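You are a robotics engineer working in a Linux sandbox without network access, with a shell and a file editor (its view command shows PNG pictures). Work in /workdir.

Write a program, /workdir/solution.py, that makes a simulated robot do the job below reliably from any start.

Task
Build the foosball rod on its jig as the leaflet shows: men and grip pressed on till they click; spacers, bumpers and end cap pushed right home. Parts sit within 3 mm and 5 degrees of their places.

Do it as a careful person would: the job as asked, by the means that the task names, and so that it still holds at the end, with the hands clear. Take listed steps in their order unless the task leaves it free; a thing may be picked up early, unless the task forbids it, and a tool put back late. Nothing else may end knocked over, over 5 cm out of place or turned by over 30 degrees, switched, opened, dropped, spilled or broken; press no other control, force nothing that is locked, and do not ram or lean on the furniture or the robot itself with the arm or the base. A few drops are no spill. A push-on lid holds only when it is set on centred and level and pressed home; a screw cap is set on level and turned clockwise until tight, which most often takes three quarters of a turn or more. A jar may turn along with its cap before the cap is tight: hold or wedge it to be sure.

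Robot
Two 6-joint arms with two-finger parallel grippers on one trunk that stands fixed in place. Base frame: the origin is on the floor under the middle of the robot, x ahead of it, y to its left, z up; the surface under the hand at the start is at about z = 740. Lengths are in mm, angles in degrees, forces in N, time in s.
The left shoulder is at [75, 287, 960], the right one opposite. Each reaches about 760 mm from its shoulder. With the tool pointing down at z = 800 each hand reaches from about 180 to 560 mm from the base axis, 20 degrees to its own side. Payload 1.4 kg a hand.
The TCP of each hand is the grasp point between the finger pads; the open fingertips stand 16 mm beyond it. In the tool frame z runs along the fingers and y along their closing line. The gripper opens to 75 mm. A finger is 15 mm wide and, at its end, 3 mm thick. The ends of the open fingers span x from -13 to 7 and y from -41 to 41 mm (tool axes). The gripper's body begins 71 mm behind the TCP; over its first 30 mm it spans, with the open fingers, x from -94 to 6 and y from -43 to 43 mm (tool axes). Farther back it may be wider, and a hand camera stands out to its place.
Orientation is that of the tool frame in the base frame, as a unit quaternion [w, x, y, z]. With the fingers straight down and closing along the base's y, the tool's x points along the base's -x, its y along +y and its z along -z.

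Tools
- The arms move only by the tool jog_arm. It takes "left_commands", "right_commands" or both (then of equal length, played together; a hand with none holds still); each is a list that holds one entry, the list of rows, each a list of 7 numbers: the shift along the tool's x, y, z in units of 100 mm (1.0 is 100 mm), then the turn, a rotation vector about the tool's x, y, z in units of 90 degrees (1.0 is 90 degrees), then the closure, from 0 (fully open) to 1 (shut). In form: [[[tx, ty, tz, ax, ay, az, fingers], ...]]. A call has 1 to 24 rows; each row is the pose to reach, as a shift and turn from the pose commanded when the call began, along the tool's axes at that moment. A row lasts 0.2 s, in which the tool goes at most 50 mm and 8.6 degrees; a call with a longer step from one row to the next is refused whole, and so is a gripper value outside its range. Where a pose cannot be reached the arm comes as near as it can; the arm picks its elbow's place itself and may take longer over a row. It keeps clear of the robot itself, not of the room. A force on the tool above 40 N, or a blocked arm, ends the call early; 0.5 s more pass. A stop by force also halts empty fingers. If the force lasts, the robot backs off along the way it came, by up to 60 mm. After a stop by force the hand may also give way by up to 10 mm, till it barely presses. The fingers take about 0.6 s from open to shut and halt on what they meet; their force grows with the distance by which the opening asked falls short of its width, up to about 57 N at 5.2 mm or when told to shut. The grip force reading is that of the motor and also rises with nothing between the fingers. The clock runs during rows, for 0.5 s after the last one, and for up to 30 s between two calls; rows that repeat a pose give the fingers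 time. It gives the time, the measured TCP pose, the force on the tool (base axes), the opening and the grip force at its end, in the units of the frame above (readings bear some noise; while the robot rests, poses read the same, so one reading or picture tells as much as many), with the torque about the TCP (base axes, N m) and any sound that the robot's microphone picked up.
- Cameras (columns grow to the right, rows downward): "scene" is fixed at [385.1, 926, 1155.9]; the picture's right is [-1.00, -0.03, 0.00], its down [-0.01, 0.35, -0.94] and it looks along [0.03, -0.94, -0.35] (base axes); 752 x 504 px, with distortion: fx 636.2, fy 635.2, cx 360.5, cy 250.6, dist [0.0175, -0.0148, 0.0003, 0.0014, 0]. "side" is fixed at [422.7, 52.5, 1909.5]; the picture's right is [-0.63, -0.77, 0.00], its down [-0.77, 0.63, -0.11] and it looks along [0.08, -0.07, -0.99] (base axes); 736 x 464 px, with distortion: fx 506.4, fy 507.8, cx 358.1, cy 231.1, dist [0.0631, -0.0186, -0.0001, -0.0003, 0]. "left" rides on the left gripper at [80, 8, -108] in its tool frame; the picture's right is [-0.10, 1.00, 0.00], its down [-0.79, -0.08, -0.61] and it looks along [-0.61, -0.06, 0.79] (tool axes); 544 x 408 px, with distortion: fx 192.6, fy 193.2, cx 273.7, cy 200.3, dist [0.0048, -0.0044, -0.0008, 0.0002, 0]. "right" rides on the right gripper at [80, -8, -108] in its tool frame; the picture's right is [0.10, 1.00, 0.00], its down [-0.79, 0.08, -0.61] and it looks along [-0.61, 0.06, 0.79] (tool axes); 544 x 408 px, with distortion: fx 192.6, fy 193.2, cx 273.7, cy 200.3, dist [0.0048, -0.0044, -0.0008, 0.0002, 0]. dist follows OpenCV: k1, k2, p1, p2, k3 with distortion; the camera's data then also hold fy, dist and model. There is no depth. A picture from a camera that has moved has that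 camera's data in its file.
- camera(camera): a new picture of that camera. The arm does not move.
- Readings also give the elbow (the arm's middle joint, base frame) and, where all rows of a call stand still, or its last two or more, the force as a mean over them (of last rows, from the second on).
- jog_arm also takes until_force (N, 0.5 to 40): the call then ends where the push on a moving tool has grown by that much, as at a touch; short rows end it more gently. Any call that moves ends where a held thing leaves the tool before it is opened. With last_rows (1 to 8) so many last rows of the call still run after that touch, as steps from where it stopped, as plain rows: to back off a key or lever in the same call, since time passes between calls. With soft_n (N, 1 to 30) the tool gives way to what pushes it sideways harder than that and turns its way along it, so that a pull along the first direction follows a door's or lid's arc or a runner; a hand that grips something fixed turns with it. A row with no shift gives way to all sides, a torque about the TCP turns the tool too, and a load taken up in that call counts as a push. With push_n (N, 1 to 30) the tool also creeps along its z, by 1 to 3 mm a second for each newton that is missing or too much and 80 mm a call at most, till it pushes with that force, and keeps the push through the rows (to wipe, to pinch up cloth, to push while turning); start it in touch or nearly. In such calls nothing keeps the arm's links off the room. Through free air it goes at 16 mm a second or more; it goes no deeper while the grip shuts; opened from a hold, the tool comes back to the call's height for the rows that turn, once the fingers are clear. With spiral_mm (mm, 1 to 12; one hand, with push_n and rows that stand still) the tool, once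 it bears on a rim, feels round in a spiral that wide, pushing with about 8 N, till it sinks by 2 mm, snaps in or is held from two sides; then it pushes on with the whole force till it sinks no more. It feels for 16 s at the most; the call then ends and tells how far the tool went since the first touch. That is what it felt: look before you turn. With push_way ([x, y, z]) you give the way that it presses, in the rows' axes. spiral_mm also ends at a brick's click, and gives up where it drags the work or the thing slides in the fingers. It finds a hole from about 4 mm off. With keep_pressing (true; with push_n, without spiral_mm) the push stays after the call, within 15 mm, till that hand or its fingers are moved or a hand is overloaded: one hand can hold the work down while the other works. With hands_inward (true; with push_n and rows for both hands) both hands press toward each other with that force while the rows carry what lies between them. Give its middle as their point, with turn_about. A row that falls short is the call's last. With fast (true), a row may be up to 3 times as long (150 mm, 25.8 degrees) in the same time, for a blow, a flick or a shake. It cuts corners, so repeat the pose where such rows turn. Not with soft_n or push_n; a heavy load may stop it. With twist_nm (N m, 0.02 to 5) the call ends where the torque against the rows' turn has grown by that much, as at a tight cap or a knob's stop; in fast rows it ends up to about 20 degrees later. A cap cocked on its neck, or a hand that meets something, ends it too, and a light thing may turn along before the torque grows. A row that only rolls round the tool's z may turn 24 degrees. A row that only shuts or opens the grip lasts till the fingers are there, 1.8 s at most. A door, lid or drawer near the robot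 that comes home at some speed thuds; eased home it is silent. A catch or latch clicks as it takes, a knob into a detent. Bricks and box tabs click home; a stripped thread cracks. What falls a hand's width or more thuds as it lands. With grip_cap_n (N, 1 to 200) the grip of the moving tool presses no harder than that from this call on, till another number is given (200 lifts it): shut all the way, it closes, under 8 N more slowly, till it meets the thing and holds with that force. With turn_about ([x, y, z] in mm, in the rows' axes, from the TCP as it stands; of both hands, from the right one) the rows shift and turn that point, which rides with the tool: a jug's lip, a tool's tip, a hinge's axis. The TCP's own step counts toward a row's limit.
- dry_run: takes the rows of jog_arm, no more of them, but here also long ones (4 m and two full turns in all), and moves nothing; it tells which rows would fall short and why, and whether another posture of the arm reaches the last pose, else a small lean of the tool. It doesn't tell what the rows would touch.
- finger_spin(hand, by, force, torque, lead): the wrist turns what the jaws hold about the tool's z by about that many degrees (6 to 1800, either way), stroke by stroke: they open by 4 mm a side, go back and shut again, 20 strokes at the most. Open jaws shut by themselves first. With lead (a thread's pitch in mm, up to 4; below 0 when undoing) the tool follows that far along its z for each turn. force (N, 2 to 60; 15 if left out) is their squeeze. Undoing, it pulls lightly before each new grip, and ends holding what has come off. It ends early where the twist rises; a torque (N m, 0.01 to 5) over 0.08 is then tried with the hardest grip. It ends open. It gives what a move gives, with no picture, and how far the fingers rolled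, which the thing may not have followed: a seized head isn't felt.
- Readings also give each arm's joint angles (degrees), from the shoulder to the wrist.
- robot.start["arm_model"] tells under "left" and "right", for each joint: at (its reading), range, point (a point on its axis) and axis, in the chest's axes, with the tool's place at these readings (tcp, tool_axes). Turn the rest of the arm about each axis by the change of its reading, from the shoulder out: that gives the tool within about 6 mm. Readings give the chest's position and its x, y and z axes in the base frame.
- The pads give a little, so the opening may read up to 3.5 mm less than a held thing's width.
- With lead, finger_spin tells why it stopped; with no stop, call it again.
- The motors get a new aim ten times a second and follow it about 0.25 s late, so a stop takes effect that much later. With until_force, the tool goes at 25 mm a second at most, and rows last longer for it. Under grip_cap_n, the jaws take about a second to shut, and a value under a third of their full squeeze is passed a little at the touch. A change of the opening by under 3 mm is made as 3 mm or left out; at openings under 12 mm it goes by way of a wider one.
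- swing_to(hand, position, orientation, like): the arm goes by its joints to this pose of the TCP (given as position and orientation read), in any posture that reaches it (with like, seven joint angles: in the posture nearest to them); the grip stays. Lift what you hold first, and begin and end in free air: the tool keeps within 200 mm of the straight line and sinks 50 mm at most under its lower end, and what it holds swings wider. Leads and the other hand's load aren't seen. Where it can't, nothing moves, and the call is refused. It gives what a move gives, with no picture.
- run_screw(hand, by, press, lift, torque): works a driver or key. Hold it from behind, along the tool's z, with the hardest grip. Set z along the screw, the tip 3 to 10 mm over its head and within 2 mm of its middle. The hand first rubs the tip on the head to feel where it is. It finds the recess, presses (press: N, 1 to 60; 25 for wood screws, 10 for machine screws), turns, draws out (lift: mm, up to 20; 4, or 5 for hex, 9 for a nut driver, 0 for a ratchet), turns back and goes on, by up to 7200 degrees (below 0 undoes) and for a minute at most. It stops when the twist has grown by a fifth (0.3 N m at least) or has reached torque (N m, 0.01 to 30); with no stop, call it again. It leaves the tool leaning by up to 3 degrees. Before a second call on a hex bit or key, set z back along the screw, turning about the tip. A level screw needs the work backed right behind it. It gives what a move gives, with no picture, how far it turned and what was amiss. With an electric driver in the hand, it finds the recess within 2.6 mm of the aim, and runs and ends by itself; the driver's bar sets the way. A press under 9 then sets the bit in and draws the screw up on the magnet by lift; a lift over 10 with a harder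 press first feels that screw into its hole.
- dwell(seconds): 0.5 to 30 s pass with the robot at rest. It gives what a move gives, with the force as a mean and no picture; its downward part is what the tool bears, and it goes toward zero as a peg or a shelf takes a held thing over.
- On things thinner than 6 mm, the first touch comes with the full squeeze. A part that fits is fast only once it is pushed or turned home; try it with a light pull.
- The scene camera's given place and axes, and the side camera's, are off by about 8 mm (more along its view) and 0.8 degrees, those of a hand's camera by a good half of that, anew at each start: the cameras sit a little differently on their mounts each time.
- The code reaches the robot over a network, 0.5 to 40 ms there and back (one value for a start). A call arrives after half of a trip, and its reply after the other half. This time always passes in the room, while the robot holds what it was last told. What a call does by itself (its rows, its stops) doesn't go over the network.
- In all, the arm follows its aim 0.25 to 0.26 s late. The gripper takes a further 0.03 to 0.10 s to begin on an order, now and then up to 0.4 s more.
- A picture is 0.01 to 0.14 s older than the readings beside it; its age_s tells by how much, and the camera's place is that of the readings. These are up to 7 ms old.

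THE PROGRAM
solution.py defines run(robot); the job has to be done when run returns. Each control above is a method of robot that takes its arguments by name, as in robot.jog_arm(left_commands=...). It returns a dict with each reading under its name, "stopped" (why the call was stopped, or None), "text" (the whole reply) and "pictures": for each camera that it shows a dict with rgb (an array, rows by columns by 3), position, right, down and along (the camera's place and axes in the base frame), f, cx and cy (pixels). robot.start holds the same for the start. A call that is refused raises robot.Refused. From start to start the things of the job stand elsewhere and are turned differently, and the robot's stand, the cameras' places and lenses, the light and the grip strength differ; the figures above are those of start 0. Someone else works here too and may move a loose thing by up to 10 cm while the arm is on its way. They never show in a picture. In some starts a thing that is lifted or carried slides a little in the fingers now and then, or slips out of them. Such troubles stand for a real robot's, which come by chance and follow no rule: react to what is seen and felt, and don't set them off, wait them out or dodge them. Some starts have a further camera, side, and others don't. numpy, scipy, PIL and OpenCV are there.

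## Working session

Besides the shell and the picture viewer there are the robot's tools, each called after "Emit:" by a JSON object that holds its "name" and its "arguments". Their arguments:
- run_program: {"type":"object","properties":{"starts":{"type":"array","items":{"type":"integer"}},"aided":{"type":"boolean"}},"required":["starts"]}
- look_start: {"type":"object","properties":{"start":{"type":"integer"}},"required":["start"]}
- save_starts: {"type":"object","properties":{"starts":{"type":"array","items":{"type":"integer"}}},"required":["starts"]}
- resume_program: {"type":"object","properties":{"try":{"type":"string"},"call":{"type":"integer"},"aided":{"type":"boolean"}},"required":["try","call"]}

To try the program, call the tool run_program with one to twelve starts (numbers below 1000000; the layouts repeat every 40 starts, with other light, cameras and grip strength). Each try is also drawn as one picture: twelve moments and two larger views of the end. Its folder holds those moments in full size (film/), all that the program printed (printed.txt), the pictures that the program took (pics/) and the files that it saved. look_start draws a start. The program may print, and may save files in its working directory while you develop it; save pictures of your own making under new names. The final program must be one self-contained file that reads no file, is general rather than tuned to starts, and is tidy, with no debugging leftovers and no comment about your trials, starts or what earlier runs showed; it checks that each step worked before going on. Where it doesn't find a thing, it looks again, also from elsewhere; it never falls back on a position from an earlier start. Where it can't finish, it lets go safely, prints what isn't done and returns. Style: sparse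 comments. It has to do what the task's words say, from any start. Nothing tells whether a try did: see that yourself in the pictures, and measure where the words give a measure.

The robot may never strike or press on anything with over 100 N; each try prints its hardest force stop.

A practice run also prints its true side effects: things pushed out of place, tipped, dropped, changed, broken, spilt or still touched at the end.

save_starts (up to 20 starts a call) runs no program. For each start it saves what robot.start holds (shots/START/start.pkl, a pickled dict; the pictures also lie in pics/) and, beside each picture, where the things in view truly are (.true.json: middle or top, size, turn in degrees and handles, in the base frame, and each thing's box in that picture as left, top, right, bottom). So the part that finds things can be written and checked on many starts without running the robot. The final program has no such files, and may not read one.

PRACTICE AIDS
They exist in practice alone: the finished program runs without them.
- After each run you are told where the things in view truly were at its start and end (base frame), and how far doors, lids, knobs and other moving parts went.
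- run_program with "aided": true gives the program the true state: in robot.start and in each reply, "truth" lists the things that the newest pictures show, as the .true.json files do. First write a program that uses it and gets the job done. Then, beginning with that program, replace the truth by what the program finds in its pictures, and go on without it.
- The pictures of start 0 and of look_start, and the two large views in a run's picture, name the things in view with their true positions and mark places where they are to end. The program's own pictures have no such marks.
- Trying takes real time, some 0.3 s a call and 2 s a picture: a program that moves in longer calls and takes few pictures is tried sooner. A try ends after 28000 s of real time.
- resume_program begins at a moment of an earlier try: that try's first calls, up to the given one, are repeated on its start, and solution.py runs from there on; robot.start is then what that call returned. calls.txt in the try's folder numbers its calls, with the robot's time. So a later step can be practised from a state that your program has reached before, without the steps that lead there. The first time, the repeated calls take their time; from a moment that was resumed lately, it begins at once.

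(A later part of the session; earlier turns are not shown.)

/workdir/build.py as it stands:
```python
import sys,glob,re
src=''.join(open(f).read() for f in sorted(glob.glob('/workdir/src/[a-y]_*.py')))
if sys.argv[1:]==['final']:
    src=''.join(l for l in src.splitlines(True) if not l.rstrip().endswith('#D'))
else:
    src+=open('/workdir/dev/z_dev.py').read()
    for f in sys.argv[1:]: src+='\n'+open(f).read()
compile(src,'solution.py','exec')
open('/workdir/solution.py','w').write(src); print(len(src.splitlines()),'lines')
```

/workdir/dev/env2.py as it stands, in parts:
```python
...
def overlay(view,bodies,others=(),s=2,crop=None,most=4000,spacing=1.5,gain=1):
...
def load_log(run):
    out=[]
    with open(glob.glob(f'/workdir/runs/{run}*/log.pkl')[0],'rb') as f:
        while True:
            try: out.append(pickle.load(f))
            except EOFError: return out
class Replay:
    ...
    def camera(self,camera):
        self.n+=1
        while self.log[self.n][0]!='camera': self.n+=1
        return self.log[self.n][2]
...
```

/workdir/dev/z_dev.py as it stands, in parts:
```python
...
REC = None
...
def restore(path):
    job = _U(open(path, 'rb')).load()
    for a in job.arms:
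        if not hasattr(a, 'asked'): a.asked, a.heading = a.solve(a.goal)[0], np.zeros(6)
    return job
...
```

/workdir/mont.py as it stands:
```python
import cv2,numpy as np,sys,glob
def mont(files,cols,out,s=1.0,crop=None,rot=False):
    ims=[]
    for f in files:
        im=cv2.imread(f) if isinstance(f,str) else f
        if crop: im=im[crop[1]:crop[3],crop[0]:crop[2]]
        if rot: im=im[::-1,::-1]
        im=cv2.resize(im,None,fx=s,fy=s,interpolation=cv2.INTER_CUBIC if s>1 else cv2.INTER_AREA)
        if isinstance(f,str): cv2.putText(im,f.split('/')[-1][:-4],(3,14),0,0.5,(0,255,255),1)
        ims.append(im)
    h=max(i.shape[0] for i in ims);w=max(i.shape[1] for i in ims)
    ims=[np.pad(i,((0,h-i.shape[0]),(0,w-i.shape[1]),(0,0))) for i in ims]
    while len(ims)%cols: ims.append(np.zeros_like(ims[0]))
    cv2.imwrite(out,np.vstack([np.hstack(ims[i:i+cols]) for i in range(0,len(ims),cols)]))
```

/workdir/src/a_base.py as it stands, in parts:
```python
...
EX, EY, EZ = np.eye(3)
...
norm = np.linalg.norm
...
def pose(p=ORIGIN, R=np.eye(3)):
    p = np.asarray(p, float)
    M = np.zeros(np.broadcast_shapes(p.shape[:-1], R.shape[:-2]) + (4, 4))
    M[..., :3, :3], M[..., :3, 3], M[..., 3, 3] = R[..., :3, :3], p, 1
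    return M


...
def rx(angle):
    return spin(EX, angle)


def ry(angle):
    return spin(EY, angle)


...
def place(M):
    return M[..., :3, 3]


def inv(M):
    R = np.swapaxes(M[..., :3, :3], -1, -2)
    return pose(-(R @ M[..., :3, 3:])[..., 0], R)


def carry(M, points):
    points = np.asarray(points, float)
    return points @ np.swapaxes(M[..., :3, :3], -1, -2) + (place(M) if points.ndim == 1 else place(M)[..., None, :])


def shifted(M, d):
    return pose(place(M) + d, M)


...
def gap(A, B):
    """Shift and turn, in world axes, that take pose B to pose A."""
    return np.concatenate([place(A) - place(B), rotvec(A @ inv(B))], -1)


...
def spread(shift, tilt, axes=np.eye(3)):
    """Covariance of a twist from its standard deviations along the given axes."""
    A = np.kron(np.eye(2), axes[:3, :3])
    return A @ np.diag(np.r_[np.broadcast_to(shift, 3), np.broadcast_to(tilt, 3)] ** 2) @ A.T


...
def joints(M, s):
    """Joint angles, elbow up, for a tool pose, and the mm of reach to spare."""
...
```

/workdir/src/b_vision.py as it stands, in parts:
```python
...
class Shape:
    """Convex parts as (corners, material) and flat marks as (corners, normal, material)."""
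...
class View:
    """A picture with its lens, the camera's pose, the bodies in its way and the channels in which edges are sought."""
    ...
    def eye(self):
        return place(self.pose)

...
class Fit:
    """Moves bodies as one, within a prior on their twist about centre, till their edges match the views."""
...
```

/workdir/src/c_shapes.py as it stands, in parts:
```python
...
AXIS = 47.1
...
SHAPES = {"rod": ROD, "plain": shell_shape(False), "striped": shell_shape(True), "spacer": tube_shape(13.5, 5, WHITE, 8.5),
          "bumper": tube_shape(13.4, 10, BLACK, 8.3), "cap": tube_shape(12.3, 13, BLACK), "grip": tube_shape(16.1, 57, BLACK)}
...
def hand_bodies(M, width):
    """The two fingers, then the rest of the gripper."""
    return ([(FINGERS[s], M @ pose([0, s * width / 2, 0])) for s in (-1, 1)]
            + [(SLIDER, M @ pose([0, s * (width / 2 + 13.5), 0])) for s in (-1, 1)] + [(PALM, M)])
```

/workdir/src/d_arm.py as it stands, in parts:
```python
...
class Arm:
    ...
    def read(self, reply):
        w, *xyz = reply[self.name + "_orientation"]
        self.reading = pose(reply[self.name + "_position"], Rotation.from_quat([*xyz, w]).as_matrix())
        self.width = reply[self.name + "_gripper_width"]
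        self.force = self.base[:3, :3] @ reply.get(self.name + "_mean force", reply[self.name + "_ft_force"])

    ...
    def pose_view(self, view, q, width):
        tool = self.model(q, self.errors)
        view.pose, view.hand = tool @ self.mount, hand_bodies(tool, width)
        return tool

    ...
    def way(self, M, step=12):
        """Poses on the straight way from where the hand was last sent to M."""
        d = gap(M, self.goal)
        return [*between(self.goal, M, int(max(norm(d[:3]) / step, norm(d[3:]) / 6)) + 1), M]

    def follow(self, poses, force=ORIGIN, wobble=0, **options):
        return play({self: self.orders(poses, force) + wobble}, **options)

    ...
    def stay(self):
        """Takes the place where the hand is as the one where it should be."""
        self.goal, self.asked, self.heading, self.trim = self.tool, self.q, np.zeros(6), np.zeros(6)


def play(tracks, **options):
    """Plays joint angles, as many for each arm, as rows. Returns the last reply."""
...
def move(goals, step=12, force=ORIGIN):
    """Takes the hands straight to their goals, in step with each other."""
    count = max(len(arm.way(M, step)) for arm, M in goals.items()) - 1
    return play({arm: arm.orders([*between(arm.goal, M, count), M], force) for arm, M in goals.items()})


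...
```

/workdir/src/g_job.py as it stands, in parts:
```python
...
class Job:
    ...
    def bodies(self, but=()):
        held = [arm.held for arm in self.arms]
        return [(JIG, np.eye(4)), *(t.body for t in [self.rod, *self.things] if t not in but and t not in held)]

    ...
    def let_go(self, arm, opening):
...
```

View /workdir/v/a.png

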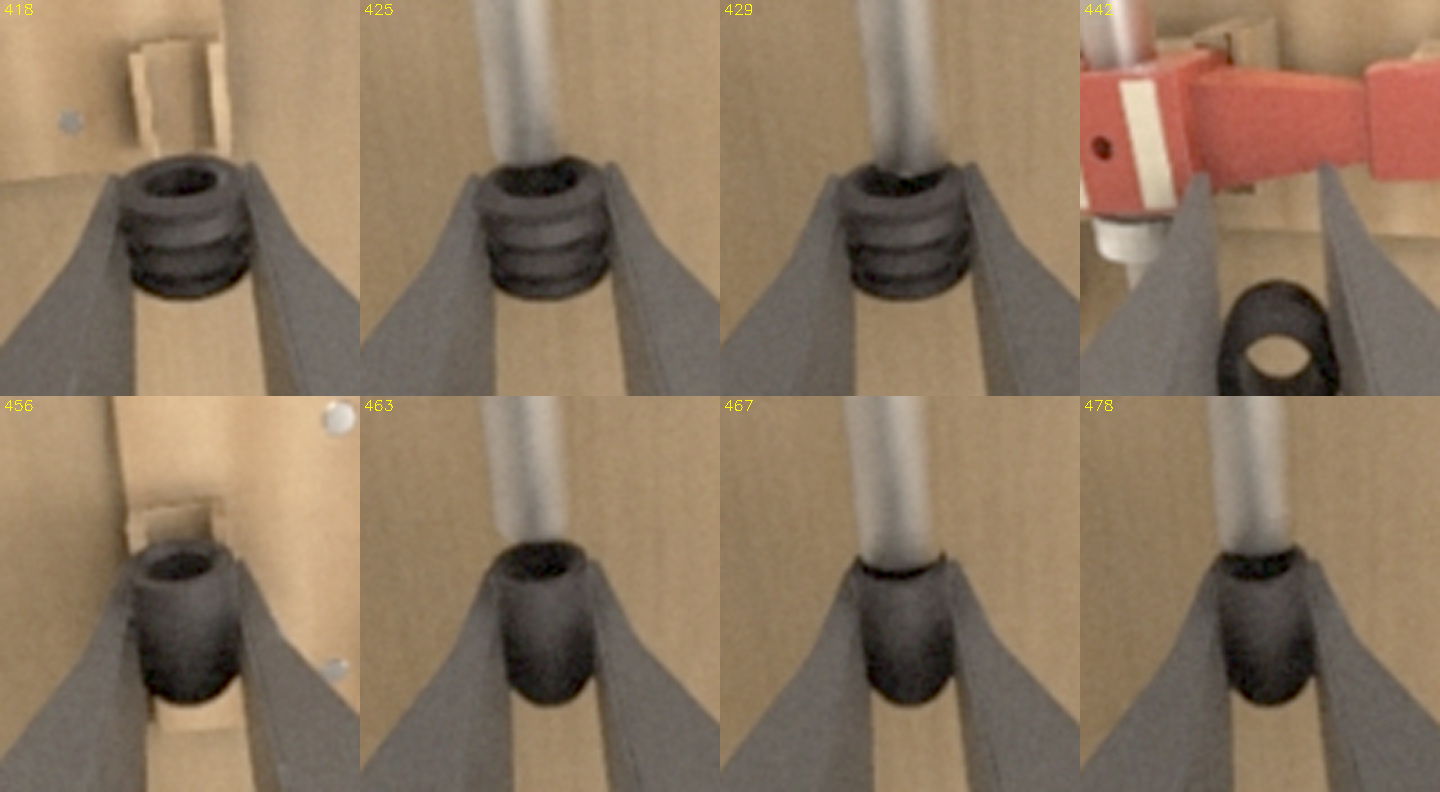

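```bash
cd /workdir; cat > dev/wl.py <<'E'
import sys
exec(open('/workdir/dev/env2.py').read())
run_,off,arm,a,b=sys.argv[1],int(sys.argv[2]),sys.argv[3],int(sys.argv[4]),int(sys.argv[5])
log=load_log(run_)
for n in range(a,b+1):
    name,kw,r=log[n-off]
    if name=='camera': continue
    print(n,r['time'],'w',r[arm+'_gripper_width'],'gf',r[arm+'_gripper_force'],'p',r[arm+'_position'],'F',r.get(arm+'_mean force',r[arm+'_ft_force']),'T',r[arm+'_torque'],(r['stopped'] or '')[:50])
E
python3 dev/wl.py 014 370 left 412 443; echo; python3 dev/wl.py 015 406 left 415 441;  echo; python3 dev/wl.py 015 406 left 453 466; echo; python3 dev/wl.py 015 406 right 491 519
```

```text
412 503.0 w 39.7 gf 0.1 p [360.9, 446.9, 773.1] F [-0.1, -0.2, 0.3] T [-0.04, 0.03, -0.03] 
413 504.0 w 21.2 gf 50.0 p [362.1, 446.6, 772.8] F [-0.36, -0.08, 0.45] T [0.07, -0.15, -0.07] 
414 505.3 w 21.2 gf 50.2 p [361.3, 445.8, 775.1] F [3.9, 3.2, -24.3] T [0.24, 0.04, 0.04] 
416 509.8 w 18.0 gf 49.8 p [546.4, 514.5, 793.7] F [-0.31, -0.18, 0.03] T [0.0, 0.01, 0.01] 
418 511.7 w 18.0 gf 50.0 p [547.1, 495.8, 792.7] F [0.9, 0.7, 0.2] T [-0.04, -0.01, 0.0] 
419 512.4 w 18.0 gf 49.9 p [546.3, 494.1, 791.5] F [0.9, 0.2, -0.7] T [-0.01, 0.0, 0.0] 
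421 513.9 w 18.0 gf 50.4 p [544.7, 498.4, 788.5] F [-1.0, -0.2, 0.0] T [-0.02, 0.0, 0.01] 
422 514.7 w 18.0 gf 50.1 p [546.9, 499.9, 789.1] F [-2.5, -0.7, 0.3] T [-0.03, -0.01, -0.02] 
424 515.8 w 18.0 gf 50.2 p [545.6, 503.5, 789.2] F [-0.6, -0.3, 1.2] T [0.02, -0.01, 0.01] 
425 516.5 w 18.0 gf 49.7 p [545.4, 502.4, 788.7] F [0.3, 0.1, -0.4] T [0.01, -0.01, -0.03] 
426 517.3 w 18.0 gf 49.8 p [545.3, 501.7, 788.5] F [-1.6, -0.3, 0.1] T [-0.02, 0.02, -0.01] 
428 523.0 w 18.0 gf 49.4 p [547.2, 490.6, 789.6] F [-0.8, -0.3, -0.5] T [-0.01, -0.02, -0.01] 
430 525.2 w 18.0 gf 49.8 p [547.0, 486.6, 793.0] F [1.4, 7.4, -1.5] T [-0.01, -0.03, -0.05] 
431 527.4 w 26.7 gf 50.2 p [544.4, 472.8, 803.7] F [0.3, 13.0, -1.7] T [0.08, -0.01, -0.01] 
432 529.5 w 27.0 gf 50.5 p [546.3, 466.0, 818.4] F [-0.5, 23.3, -1.3] T [-0.15, -0.03, -0.19] 
433 531.8 w 26.7 gf 49.8 p [545.6, 474.6, 825.1] F [-2.9, 3.9, -2.8] T [-0.03, -0.04, -0.16] stopped in row 9 (left hand): the arm was blocked;
435 533.8 w 26.7 gf 49.7 p [548.0, 471.6, 849.9] F [-0.9, 5.2, -2.1] T [0.07, -0.07, -0.21] stopped in row 6 (left hand): the arm was blocked;
436 535.5 w 26.7 gf 50.2 p [551.1, 470.0, 858.3] F [-0.1, 4.4, -2.7] T [0.14, -0.07, -0.12] stopped in row 6 (left hand): the arm was blocked;
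437 537.2 w 26.7 gf 49.9 p [555.0, 468.8, 866.7] F [-1.7, 4.9, -2.6] T [0.17, -0.04, -0.13] stopped in row 6 (left hand): the arm was blocked;
438 538.8 w 26.7 gf 50.0 p [551.9, 466.8, 879.8] F [1.4, 4.0, -2.3] T [0.12, -0.07, -0.19] stopped in row 6 (left hand): the arm was blocked;
439 540.6 w 26.7 gf 50.0 p [554.4, 468.5, 863.2] F [-1.1, 5.3, -1.2] T [0.04, -0.03, -0.26] stopped in row 6 (left hand): the arm was blocked;
441 541.6 w 26.7 gf 49.6 p [552.0, 469.3, 858.2] F [-0.7, 6.1, -1.6] T [-0.07, 0.01, -0.25] 
442 542.5 w 39.7 gf 0.0 p [555.9, 454.3, 854.7] F [-0.2, 0.97, -0.46] T [0.04, 0.0, 0.0] 
443 544.1 w 39.7 gf 0.0 p [553.8, 452.1, 909.8] F [1.3, -0.1, 1.7] T [-0.01, 0.02, -0.02] 

415 500.7 w 43.8 gf 0.0 p [357.3, 451.7, 776.3] F [0.2, 0.4, -0.2] T [-0.02, -0.01, -0.03] 
416 502.7 w 24.4 gf 8.9 p [355.9, 450.9, 774.0] F [0.12, 0.05, 0.01] T [0.01, 0.02, 0.02] 
417 504.0 w 24.4 gf 8.7 p [356.7, 451.9, 805.1] F [0.1, -0.5, 0.2] T [-0.01, 0.04, 0.01] 
419 507.8 w 24.4 gf 9.1 p [537.1, 518.1, 793.1] F [-0.53, -0.1, 0.09] T [-0.01, 0.02, 0.0] 
421 509.5 w 24.4 gf 9.3 p [537.5, 500.4, 794.6] F [0.8, -0.1, -0.3] T [-0.02, 0.06, -0.01] 
423 510.4 w 24.4 gf 9.0 p [537.4, 500.4, 794.6] F [0.4, 0.9, -0.6] T [-0.01, -0.01, -0.01] 
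424 511.2 w 24.4 gf 9.5 p [537.6, 499.4, 795.9] F [0.7, 0.5, -0.5] T [0.02, 0.03, -0.03] 
426 516.7 w 24.4 gf 9.4 p [539.8, 494.9, 798.8] F [0.3, 1.8, -0.3] T [0.0, -0.03, 0.03] 
427 522.0 w 24.4 gf 9.2 p [540.7, 494.6, 800.0] F [1.9, 1.7, 0.5] T [-0.03, 0.04, 0.01] 
428 527.4 w 24.4 gf 9.1 p [541.3, 494.9, 799.4] F [-0.5, -0.8, 1.3] T [0.04, 0.01, 0.02] 
430 529.1 w 24.4 gf 9.1 p [541.3, 493.7, 800.0] F [1.45, 4.13, -0.08] T [-0.01, -0.02, -0.01] 
431 530.3 w 24.4 gf 9.1 p [540.5, 492.2, 799.5] F [-0.39, 6.03, -0.84] T [0.06, 0.0, -0.01] 
432 531.4 w 24.4 gf 9.8 p [540.4, 490.2, 799.5] F [1.28, 9.86, 0.02] T [0.08, 0.04, -0.04] 
433 532.6 w 26.1 gf 18.2 p [537.6, 473.1, 801.5] F [0.11, 9.22, 0.38] T [0.13, 0.05, 0.02] 
434 534.5 w 26.7 gf 18.2 p [537.6, 471.5, 801.0] F [-0.19, 10.83, 0.75] T [0.09, 0.01, 0.04] 
435 535.7 w 26.7 gf 18.1 p [538.0, 469.6, 801.3] F [-0.55, 13.35, 0.6] T [0.14, 0.01, 0.06] 
436 536.8 w 27.0 gf 15.4 p [538.2, 466.4, 801.0] F [-0.75, 14.97, 1.6] T [0.2, -0.03, 0.08] 
437 538.0 w 26.7 gf 15.0 p [538.3, 463.4, 801.1] F [-1.45, 18.04, 1.12] T [0.21, 0.01, 0.06] 
438 539.8 w 22.0 gf 12.7 p [506.6, 334.9, 807.4] F [-0.31, 4.28, 0.33] T [0.01, 0.02, -0.01] 
439 545.2 w 21.8 gf 11.7 p [504.1, 274.1, 810.2] F [-0.3, 6.5, 1.6] T [0.05, 0.07, -0.05] 
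440 547.9 w 21.8 gf 12.9 p [504.7, 269.0, 810.9] F [-5.28, 14.36, 8.2] T [0.16, 0.2, -0.15] 
441 549.3 w 22.0 gf 13.8 p [506.2, 271.2, 810.1] F [-11.1, 7.1, 15.3] T [-0.02, 0.32, -0.16] 

453 560.5 w 43.8 gf 0.0 p [420.7, 416.2, 773.1] F [-0.2, 0.1, 0.8] T [0.04, 0.01, 0.01] 
454 562.0 w 19.7 gf 49.9 p [421.1, 416.2, 772.1] F [0.61, 0.2, 0.02] T [-0.13, 0.17, -0.15] 
455 563.3 w 19.7 gf 49.9 p [420.6, 416.5, 774.6] F [2.5, -0.9, -14.0] T [-0.15, -0.11, 0.0] 
457 566.9 w 17.4 gf 50.1 p [539.4, 522.7, 796.6] F [-0.85, -0.66, -0.07] T [-0.02, -0.06, -0.01] 
459 568.6 w 17.1 gf 50.3 p [539.7, 504.5, 795.4] F [1.8, 0.9, -1.4] T [0.01, 0.0, 0.0] 
460 569.4 w 17.1 gf 50.3 p [538.2, 503.1, 794.2] F [0.3, 0.6, -0.1] T [-0.01, 0.01, -0.02] 
461 570.1 w 17.1 gf 49.7 p [539.0, 503.6, 795.2] F [-1.1, -0.6, -0.1] T [0.01, 0.03, 0.01] 
462 570.9 w 17.1 gf 50.5 p [539.2, 504.4, 794.4] F [0.5, 0.2, 0.0] T [0.0, -0.01, 0.01] 
464 576.4 w 17.1 gf 49.5 p [540.3, 498.0, 795.0] F [0.6, 0.1, 0.3] T [0.02, -0.01, 0.0] 
465 581.7 w 17.1 gf 49.8 p [541.6, 498.1, 794.7] F [0.2, 1.4, 1.4] T [-0.02, -0.03, 0.02] 
466 587.1 w 17.1 gf 50.0 p [540.6, 497.7, 794.1] F [1.1, 1.8, -0.4] T [0.01, 0.02, 0.0] 

491 613.6 w 44.4 gf 0.1 p [416.5, -366.9, 769.9] F [-0.4, -0.7, -0.6] T [0.01, 0.0, 0.01] 
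492 615.1 w 27.3 gf 50.2 p [417.8, -367.5, 771.3] F [-0.65, 0.1, -0.03] T [0.0, 0.02, -0.03] 
493 616.4 w 27.3 gf 50.0 p [418.9, -368.4, 800.8] F [0.7, 0.5, -0.6] T [0.0, 0.02, -0.01] 
495 620.0 w 27.3 gf 50.7 p [536.9, -512.9, 780.3] F [-0.5, 0.77, -0.46] T [-0.02, -0.02, -0.03] 
497 621.5 w 27.3 gf 49.9 p [538.7, -498.9, 777.4] F [0.7, -0.6, -0.9] T [-0.01, -0.04, 0.01] 
498 622.3 w 27.3 gf 49.8 p [543.1, -497.8, 781.2] F [-1.5, 1.5, -0.6] T [0.0, 0.0, 0.02] 
499 623.0 w 27.3 gf 50.3 p [542.7, -498.7, 781.7] F [2.9, -2.5, -0.7] T [0.0, 0.01, 0.0] 
500 623.8 w 27.3 gf 49.7 p [543.1, -497.5, 780.6] F [0.5, -0.1, -0.7] T [0.01, 0.0, -0.03] 
502 624.7 w 27.3 gf 50.2 p [542.3, -496.6, 780.2] F [-2.3, 0.9, 0.2] T [0.02, -0.02, 0.0] 
504 630.2 w 27.3 gf 50.5 p [543.0, -491.5, 781.9] F [0.5, -0.5, -1.2] T [-0.03, 0.02, 0.0] 
505 635.5 w 27.3 gf 50.4 p [543.3, -490.4, 781.1] F [-0.7, -0.3, -0.7] T [0.01, 0.02, -0.02] 
506 640.9 w 27.3 gf 50.7 p [542.4, -491.0, 781.2] F [0.6, 0.4, -1.7] T [-0.05, 0.0, 0.0] 
508 642.6 w 27.3 gf 50.1 p [542.5, -487.3, 781.0] F [1.15, -3.82, -0.79] T [0.05, 0.01, 0.02] 
509 643.8 w 27.3 gf 49.8 p [542.3, -486.0, 781.6] F [0.43, -6.66, -1.25] T [-0.02, -0.01, -0.04] 
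510 644.9 w 31.9 gf 50.4 p [542.8, -460.0, 781.0] F [1.29, -5.9, -2.47] T [-0.1, -0.01, -0.15] 
511 647.2 w 32.2 gf 50.0 p [542.5, -435.6, 779.3] F [1.64, -2.99, -0.82] T [-0.12, -0.01, -0.1] 
512 649.6 w 32.2 gf 50.2 p [542.1, -413.7, 778.9] F [2.6, -1.73, -2.03] T [-0.03, -0.03, -0.11] 
513 651.7 w 32.2 gf 49.9 p [542.5, -411.1, 779.2] F [2.11, -6.01, -1.9] T [0.23, 0.0, 0.14] 
514 652.9 w 32.2 gf 49.5 p [542.9, -409.3, 779.4] F [1.38, -9.3, -2.1] T [0.24, -0.03, 0.18] 
515 654.0 w 32.2 gf 50.0 p [543.1, -407.9, 779.3] F [1.33, -11.53, -1.92] T [0.19, -0.04, 0.15] 
516 655.2 w 32.2 gf 49.8 p [542.8, -406.4, 780.0] F [0.07, -13.59, -2.4] T [0.12, -0.05, 0.05] 
517 656.3 w 32.2 gf 50.0 p [542.9, -405.0, 780.2] F [0.93, -17.59, -1.88] T [0.14, -0.04, 0.12] 
518 657.5 w 32.2 gf 50.1 p [543.4, -402.8, 780.8] F [0.54, -20.28, -2.31] T [0.17, -0.03, 0.16] 
519 658.8 w 32.2 gf 50.2 p [542.3, -411.3, 778.3] F [0.4, -1.2, -1.1] T [0.07, 0.02, -0.05] 
```

```bash
cd /workdir; cat >> dev/z_dev.py <<'E'
def true_of(arm, word, near=None):
    r = REC.camera(camera=arm.name)
    things = r.get('truth') or []
    if isinstance(things, dict): things = things.get('things', [])
    J = place(inv(arm.base))
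    return [(t['name'][:10], t['centre'], t['tilt'], t['yaw']) for t in things if word in t['name'] and (near is None or norm(np.array(t['centre']) - J - near) < 90)]
E
cat > dev/x5.py <<'E'
def tube_seat(s,y,lean):
    return pose([0,y*s,AXIS],ry(-lean)@pose(R=np.c_[EZ,np.cross(-s*EY,EZ),-s*EY]))
def experiment(robot):
    job=restore('/workdir/runs/015_start24/cp429.pkl'); robot.n=429
    arm=job.arms[0]; s=1; half=10
    arm.stay(); T0=arm.tool; p=place(arm.in_hand); y0=carry(T0,p)[1]
    tool=lambda g: shifted(T0,EY*(g+475-y0))
    at=lambda: carry(arm.tool,p)-[0,475,AXIS]
    print(true_of(arm,'bumper'),true_of(arm,'spare'))
    f=2; full=False
    for k in range(22):
        g0=at()[1]
        reply=arm.follow([*arm.way(tool(g0-8),4),tool(g0-8)],-EY*s*f); print('    push',f,at().round(1),gap(arm.tool,T0)[3:].round(1),arm.force.round(1),arm.width,reply['left_gripper_force'],true_of(arm,'bumper',carry(arm.tool,p)))
        moved=g0-at()[1]
        if arm.width>25.5 and not full:
            play({arm: [joints(arm.aim, arm.s)[0]]*3},grip_cap_n=200); full=True; print('full',arm.width); continue
        if moved<4: f+=3
        if moved>12: f-=1.5
        if f>33 or 'heard' in reply['text'] or at()[1]<-205 or reply['stopped']: break
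    arm.follow([tool(at()[1])]*2)
    job.let_go(arm,44)
E
python3 build.py dev/x5.py
```

```text
1430 lines
```

Emit:
{"name": "resume_program", "arguments": {"try": "015_start24", "call": 429, "aided": true}}

```text
start 24: the program ran to its end; ended at 547 s after 27 calls; force stops 0; side effects: none; picture: runs/016_start24/film.png
truly, at the start (base frame, mm): plain man shell middle [349.0, 551.0, 747.0], turned 161.0 degrees; plain man shell middle [386.0, 286.0, 747.0], turned -107.0 degrees; plain man shell middle [390.0, 174.0, 747.0], turned -94.0 degrees; plain man shell middle [393.0, 120.0, 747.0], turned -90.0 degrees; plain man shell middle [395.0, 65.0, 747.0], turned -97.0 degrees; spare foosball rod middle [629.0, 20.0, 770.0], turned 0.0 degrees; spacer ring middle [360.0, 385.0, 769.0], turned 180.0 degrees; rod bumper middle [360.0, 448.0, 769.0], turned 142.0 degrees; rod end cap middle [424.0, 415.0, 768.0], turned 90.0 degrees; spacer ring middle [360.0, -345.0, 769.0], turned 0.0 degrees; rod bumper middle [360.0, -400.0, 769.0], turned 24.0 degrees; striped man shell middle [391.0, 3.0, 747.0], turned -86.0 degrees; striped man shell middle [380.0, -55.0, 747.0], turned -90.0 degrees; striped man shell middle [382.0, -174.0, 747.0], turned 82.0 degrees; striped man shell middle [382.0, -262.0, 747.0], turned 96.0 degrees; striped man shell middle [555.0, -379.0, 747.0], turned 43.0 degrees
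truly, at the end (base frame, mm): plain man shell middle [527.0, -101.0, 781.0], turned -90.0 degrees; plain man shell middle [528.0, 259.0, 781.0], turned -90.0 degrees; plain man shell middle [528.0, 139.0, 781.0], turned -90.0 degrees; plain man shell middle [527.0, 19.0, 781.0], turned -90.0 degrees; plain man shell middle [527.0, -221.0, 781.0], turned -90.0 degrees; spare foosball rod middle [545.0, 19.0, 788.0], turned 180.0 degrees; spacer ring middle [546.0, 282.0, 787.0], turned 180.0 degrees; rod bumper middle [590.0, 501.0, 754.0], turned 52.0 degrees; rod end cap middle [424.0, 415.0, 768.0], turned 90.0 degrees; spacer ring middle [360.0, -345.0, 769.0], turned 0.0 degrees; rod bumper middle [360.0, -400.0, 769.0], turned 24.0 degrees; striped man shell middle [528.0, 259.0, 795.0], turned -89.0 degrees; striped man shell middle [527.0, -220.0, 795.0], turned -90.0 degrees; striped man shell middle [528.0, 139.0, 795.0], turned -89.0 degrees; striped man shell middle [527.0, -101.0, 795.0], turned -90.0 degrees; striped man shell middle [555.0, -379.0, 747.0], turned 43.0 degrees
    [pic 430]    [pic 431][('rod bumper', [545.0, 494.0, 795.0], 91, 179.0), ('rod bumper', [360.0, -400.0, 769.0], 90, 24.0)] [('spare foos', [545.0, 19.0, 788.0], 90, 180.0)]
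    [pic 433]    push 2 [ 4.1 -0.1  2.7] [ 1.2 -0.2  0.5] [-0.5  3.2 -0.7] 24.4 9.3 [('rod bumper', [545.0, 494.0, 795.0], 89, -179.0)]
    [pic 435]    push 5 [ 4.3 -1.4  2.5] [ 1.1 -0.2  0.4] [0.  6.3 0.1] 24.4 9.1 [('rod bumper', [545.0, 494.0, 795.0], 89, -179.0)]
    [pic 437]    push 8 [ 3.6 -3.5  2.3] [ 0.9 -0.   0.3] [-0.   8.2 -0.8] 24.4 8.6 [('rod bumper', [545.0, 493.0, 796.0], 89, -177.0)]
    [pic 439]    push 11 [  1.2 -19.8   3.3] [-1.3  0.5 -0.7] [0.1 9.3 0. ] 26.4 19.8 [('rod bumper', [542.0, 486.0, 797.0], 50, -96.0)]
full 26.4
    [pic 442]    push 11 [  1.6 -21.5   2.5] [0.3 0.3 0.8] [-1.  12.3  0.8] 26.4 49.2 [('rod bumper', [542.0, 485.0, 797.0], 49, -95.0)]
    [pic 444]    push 14 [  2.  -23.3   2.4] [0.3 0.3 1. ] [-0.4 15.4  0.4] 26.4 49.7 [('rod bumper', [542.0, 485.0, 797.0], 48, -95.0)]
    [pic 446]    push 17 [  2.  -24.7   2.4] [ 0.3 -0.1  1.1] [-1.4 18.4 -0.4] 26.4 49.3 [('rod bumper', [542.0, 485.0, 797.0], 49, -95.0)]
    [pic 448]    push 20 [  2.4 -26.3   2.1] [0.  0.1 1. ] [-1.6 21.4 -0.6] 26.4 49.5 [('rod bumper', [542.0, 485.0, 797.0], 49, -94.0)]
    [pic 450]    push 23 [  2.7 -27.7   2.3] [ 0.1 -0.3  1.1] [-1.2 24.2 -0.9] 26.4 49.5 [('rod bumper', [542.0, 485.0, 797.0], 48, -94.0)]
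  STOP stopped in row 3 (left hand): the arm was blocked; the commanded pose is now the measured one
    [pic 452]    push 26 [  3.9 -14.    1.7] [4.1 0.1 1.9] [-1.4 26.7 -1.2] 26.4 49.0 [('rod bumper', [544.0, 487.0, 796.0], 46, -93.0)]
== end 456 t=546.5 cpu=1
```

```bash
cd /workdir; cat > dev/y2.py <<'E'
exec(open('/workdir/dev/env2.py').read())
log=load_log('015'); ims=[]
for n in (425,463,503):
    job=restore('015',n); name,kw,r=log[n-406]; arm=job.arms[kw['camera']=='right']
    v=View(r['pictures'][arm.name]); arm.pose_view(v,arm.q,arm.width)
    print(gap(job.rod.pose,np.eye(4)), gap(arm.mount,arm.told_mount), arm.errors[:6],arm.errors[24:])
    ims.append(overlay(v,job.bodies()+[arm.held.body]+v.hand[:2],s=2.6,crop=(130,0,410,260),gain=1.2))
mont(ims,2,'/workdir/v/a.png')
E
python3 dev/y2.py
```

```text
[ 0.   0.5 47.1  0.   0.   0. ] [-1.81 -2.24  1.48 -0.32 -0.11 -0.01] [-14.35  13.67  11.36  -0.09  -1.21  -0.31] [-0.21 -0.08 -0.15  0.01  0.13 -0.1 ]
[ 0.   0.5 47.1  0.   0.   0. ] [-1.81 -2.24  1.48 -0.32 -0.11 -0.01] [-14.33  13.75  11.38  -0.1   -1.22  -0.31] [ 0.36 -0.79  0.26  0.06  0.07 -0.1 ]
[ 0.   0.5 47.1  0.   0.   0. ] [ 0.94 -2.15  4.29 -0.48  0.26 -0.34] [-30.36   5.48  10.39  -0.49  -1.2   -0.59] [-2.31  0.85  0.64  0.16 -0.02 -0.07]
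```

View /workdir/v/a.png

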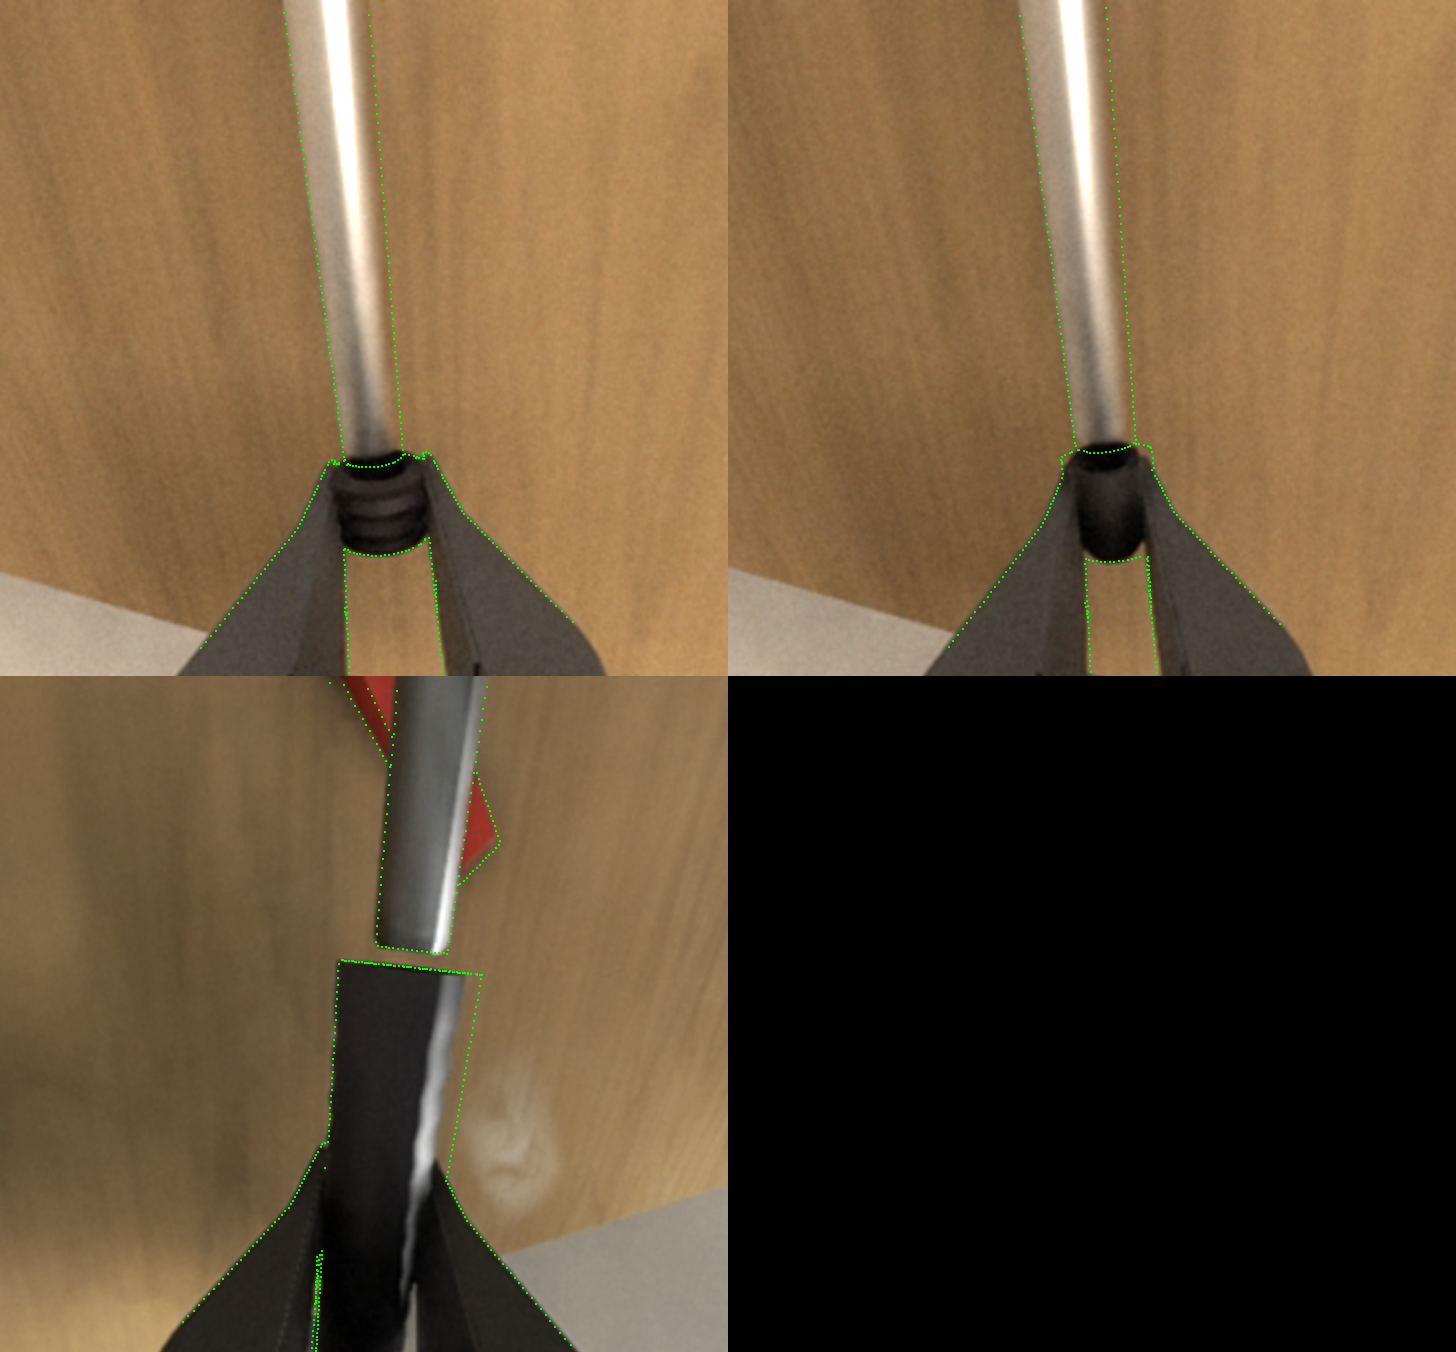

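```bash
cd /workdir; cat > dev/y3.py <<'E'
exec(open('/workdir/dev/env2.py').read())
log=load_log('015'); ims=[]
def tube_grasp(al,side,cx=2,cz=7):
    return rx(90*(1-side))@ry(-90+al)@pose([-cx,0,-cz])
for n,cp,kind,dz in ((420,425,'bumper',-1.3),(458,463,'cap',-0.9),(496,503,'grip',-1)):
    job=restore('015',cp); name,kw,r=log[n-406]; arm=job.arms[kw['camera']=='right']
    v=View(r['pictures'][arm.name]); v.pose,v.hand=arm.mount,hand_bodies(np.eye(4),arm.width)
    S=SHAPES[kind]; M=shifted(inv(tube_grasp(10,1,0,7)),EZ*dz); print(kind,arm.width)
    for sx in (1,1.08,1.16):
      for dw in (0,1.2):
        sq=Shape([(p*[sx,(arm.width+dw)/2/S.radius,1],m) for p,m in zip(S.parts,S.material)])
        f=Fit([v],[(sq,M)],place(M),spread((3,0.3,3),(0.5,3,0.5)))
        print(sx,dw,round(f.score,2),f.count,f.x.round(1))
        if dw==0 and sx!=1.08: ims.append(overlay(v,[(sq,f.move@M)],s=5,crop=(230,90 if kind=='grip' else 150,330,230),gain=1.6,spacing=1))
mont(ims,3,'/workdir/v/a.png')
E
python3 dev/y3.py
```

```text
bumper 24.4
1 0 0.77 33 [-2.4 -0.2  2.  -0.  -1.1  0. ]
1 1.2 0.76 33 [-3.2 -0.1  3.2 -0.1 -0.4  0.1]
1.08 0 0.77 29 [-3.1 -0.1  3.3 -0.  -2.5  0. ]
1.08 1.2 0.76 30 [-4.  -0.2  4.4 -0.  -2.   0. ]
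1.16 0 0.75 34 [-3.4 -0.1  4.  -0.  -4.3  0. ]
1.16 1.2 0.75 33 [-4.1 -0.1  4.9 -0.1 -3.9  0. ]
cap 17.1
1 0 0.77 25 [-2.8 -0.2  2.7  0.  -1.8 -0. ]
1 1.2 0.77 24 [-3.6 -0.3  3.7 -0.  -1.  -0. ]
1.08 0 0.76 27 [-3.6 -0.3  4.1 -0.  -3.   0.1]
1.08 1.2 0.77 24 [-4.1 -0.3  4.7 -0.  -2.8 -0. ]
1.16 0 0.76 27 [-4.  -0.3  4.8 -0.  -4.7  0. ]
1.16 1.2 0.77 27 [-4.7 -0.2  5.7  0.1 -4.  -0.1]
grip 27.3
1 0 0.57 129 [-2.2  0.3 -0.2  0.  -2.  -0.3]
1 1.2 0.56 126 [-2.2  0.5  0.4 -0.1 -2.3  0.2]
1.08 0 0.59 143 [-2.3  0.3  1.1  0.  -2.4 -0.3]
1.08 1.2 0.56 118 [-2.6  0.5  0.7 -0.1 -1.1  0.1]
1.16 0 0.58 141 [-2.5  0.3  2.   0.  -2.3 -0.3]
1.16 1.2 0.58 135 [-2.6  0.5  2.5 -0.1 -2.3  0. ]
```

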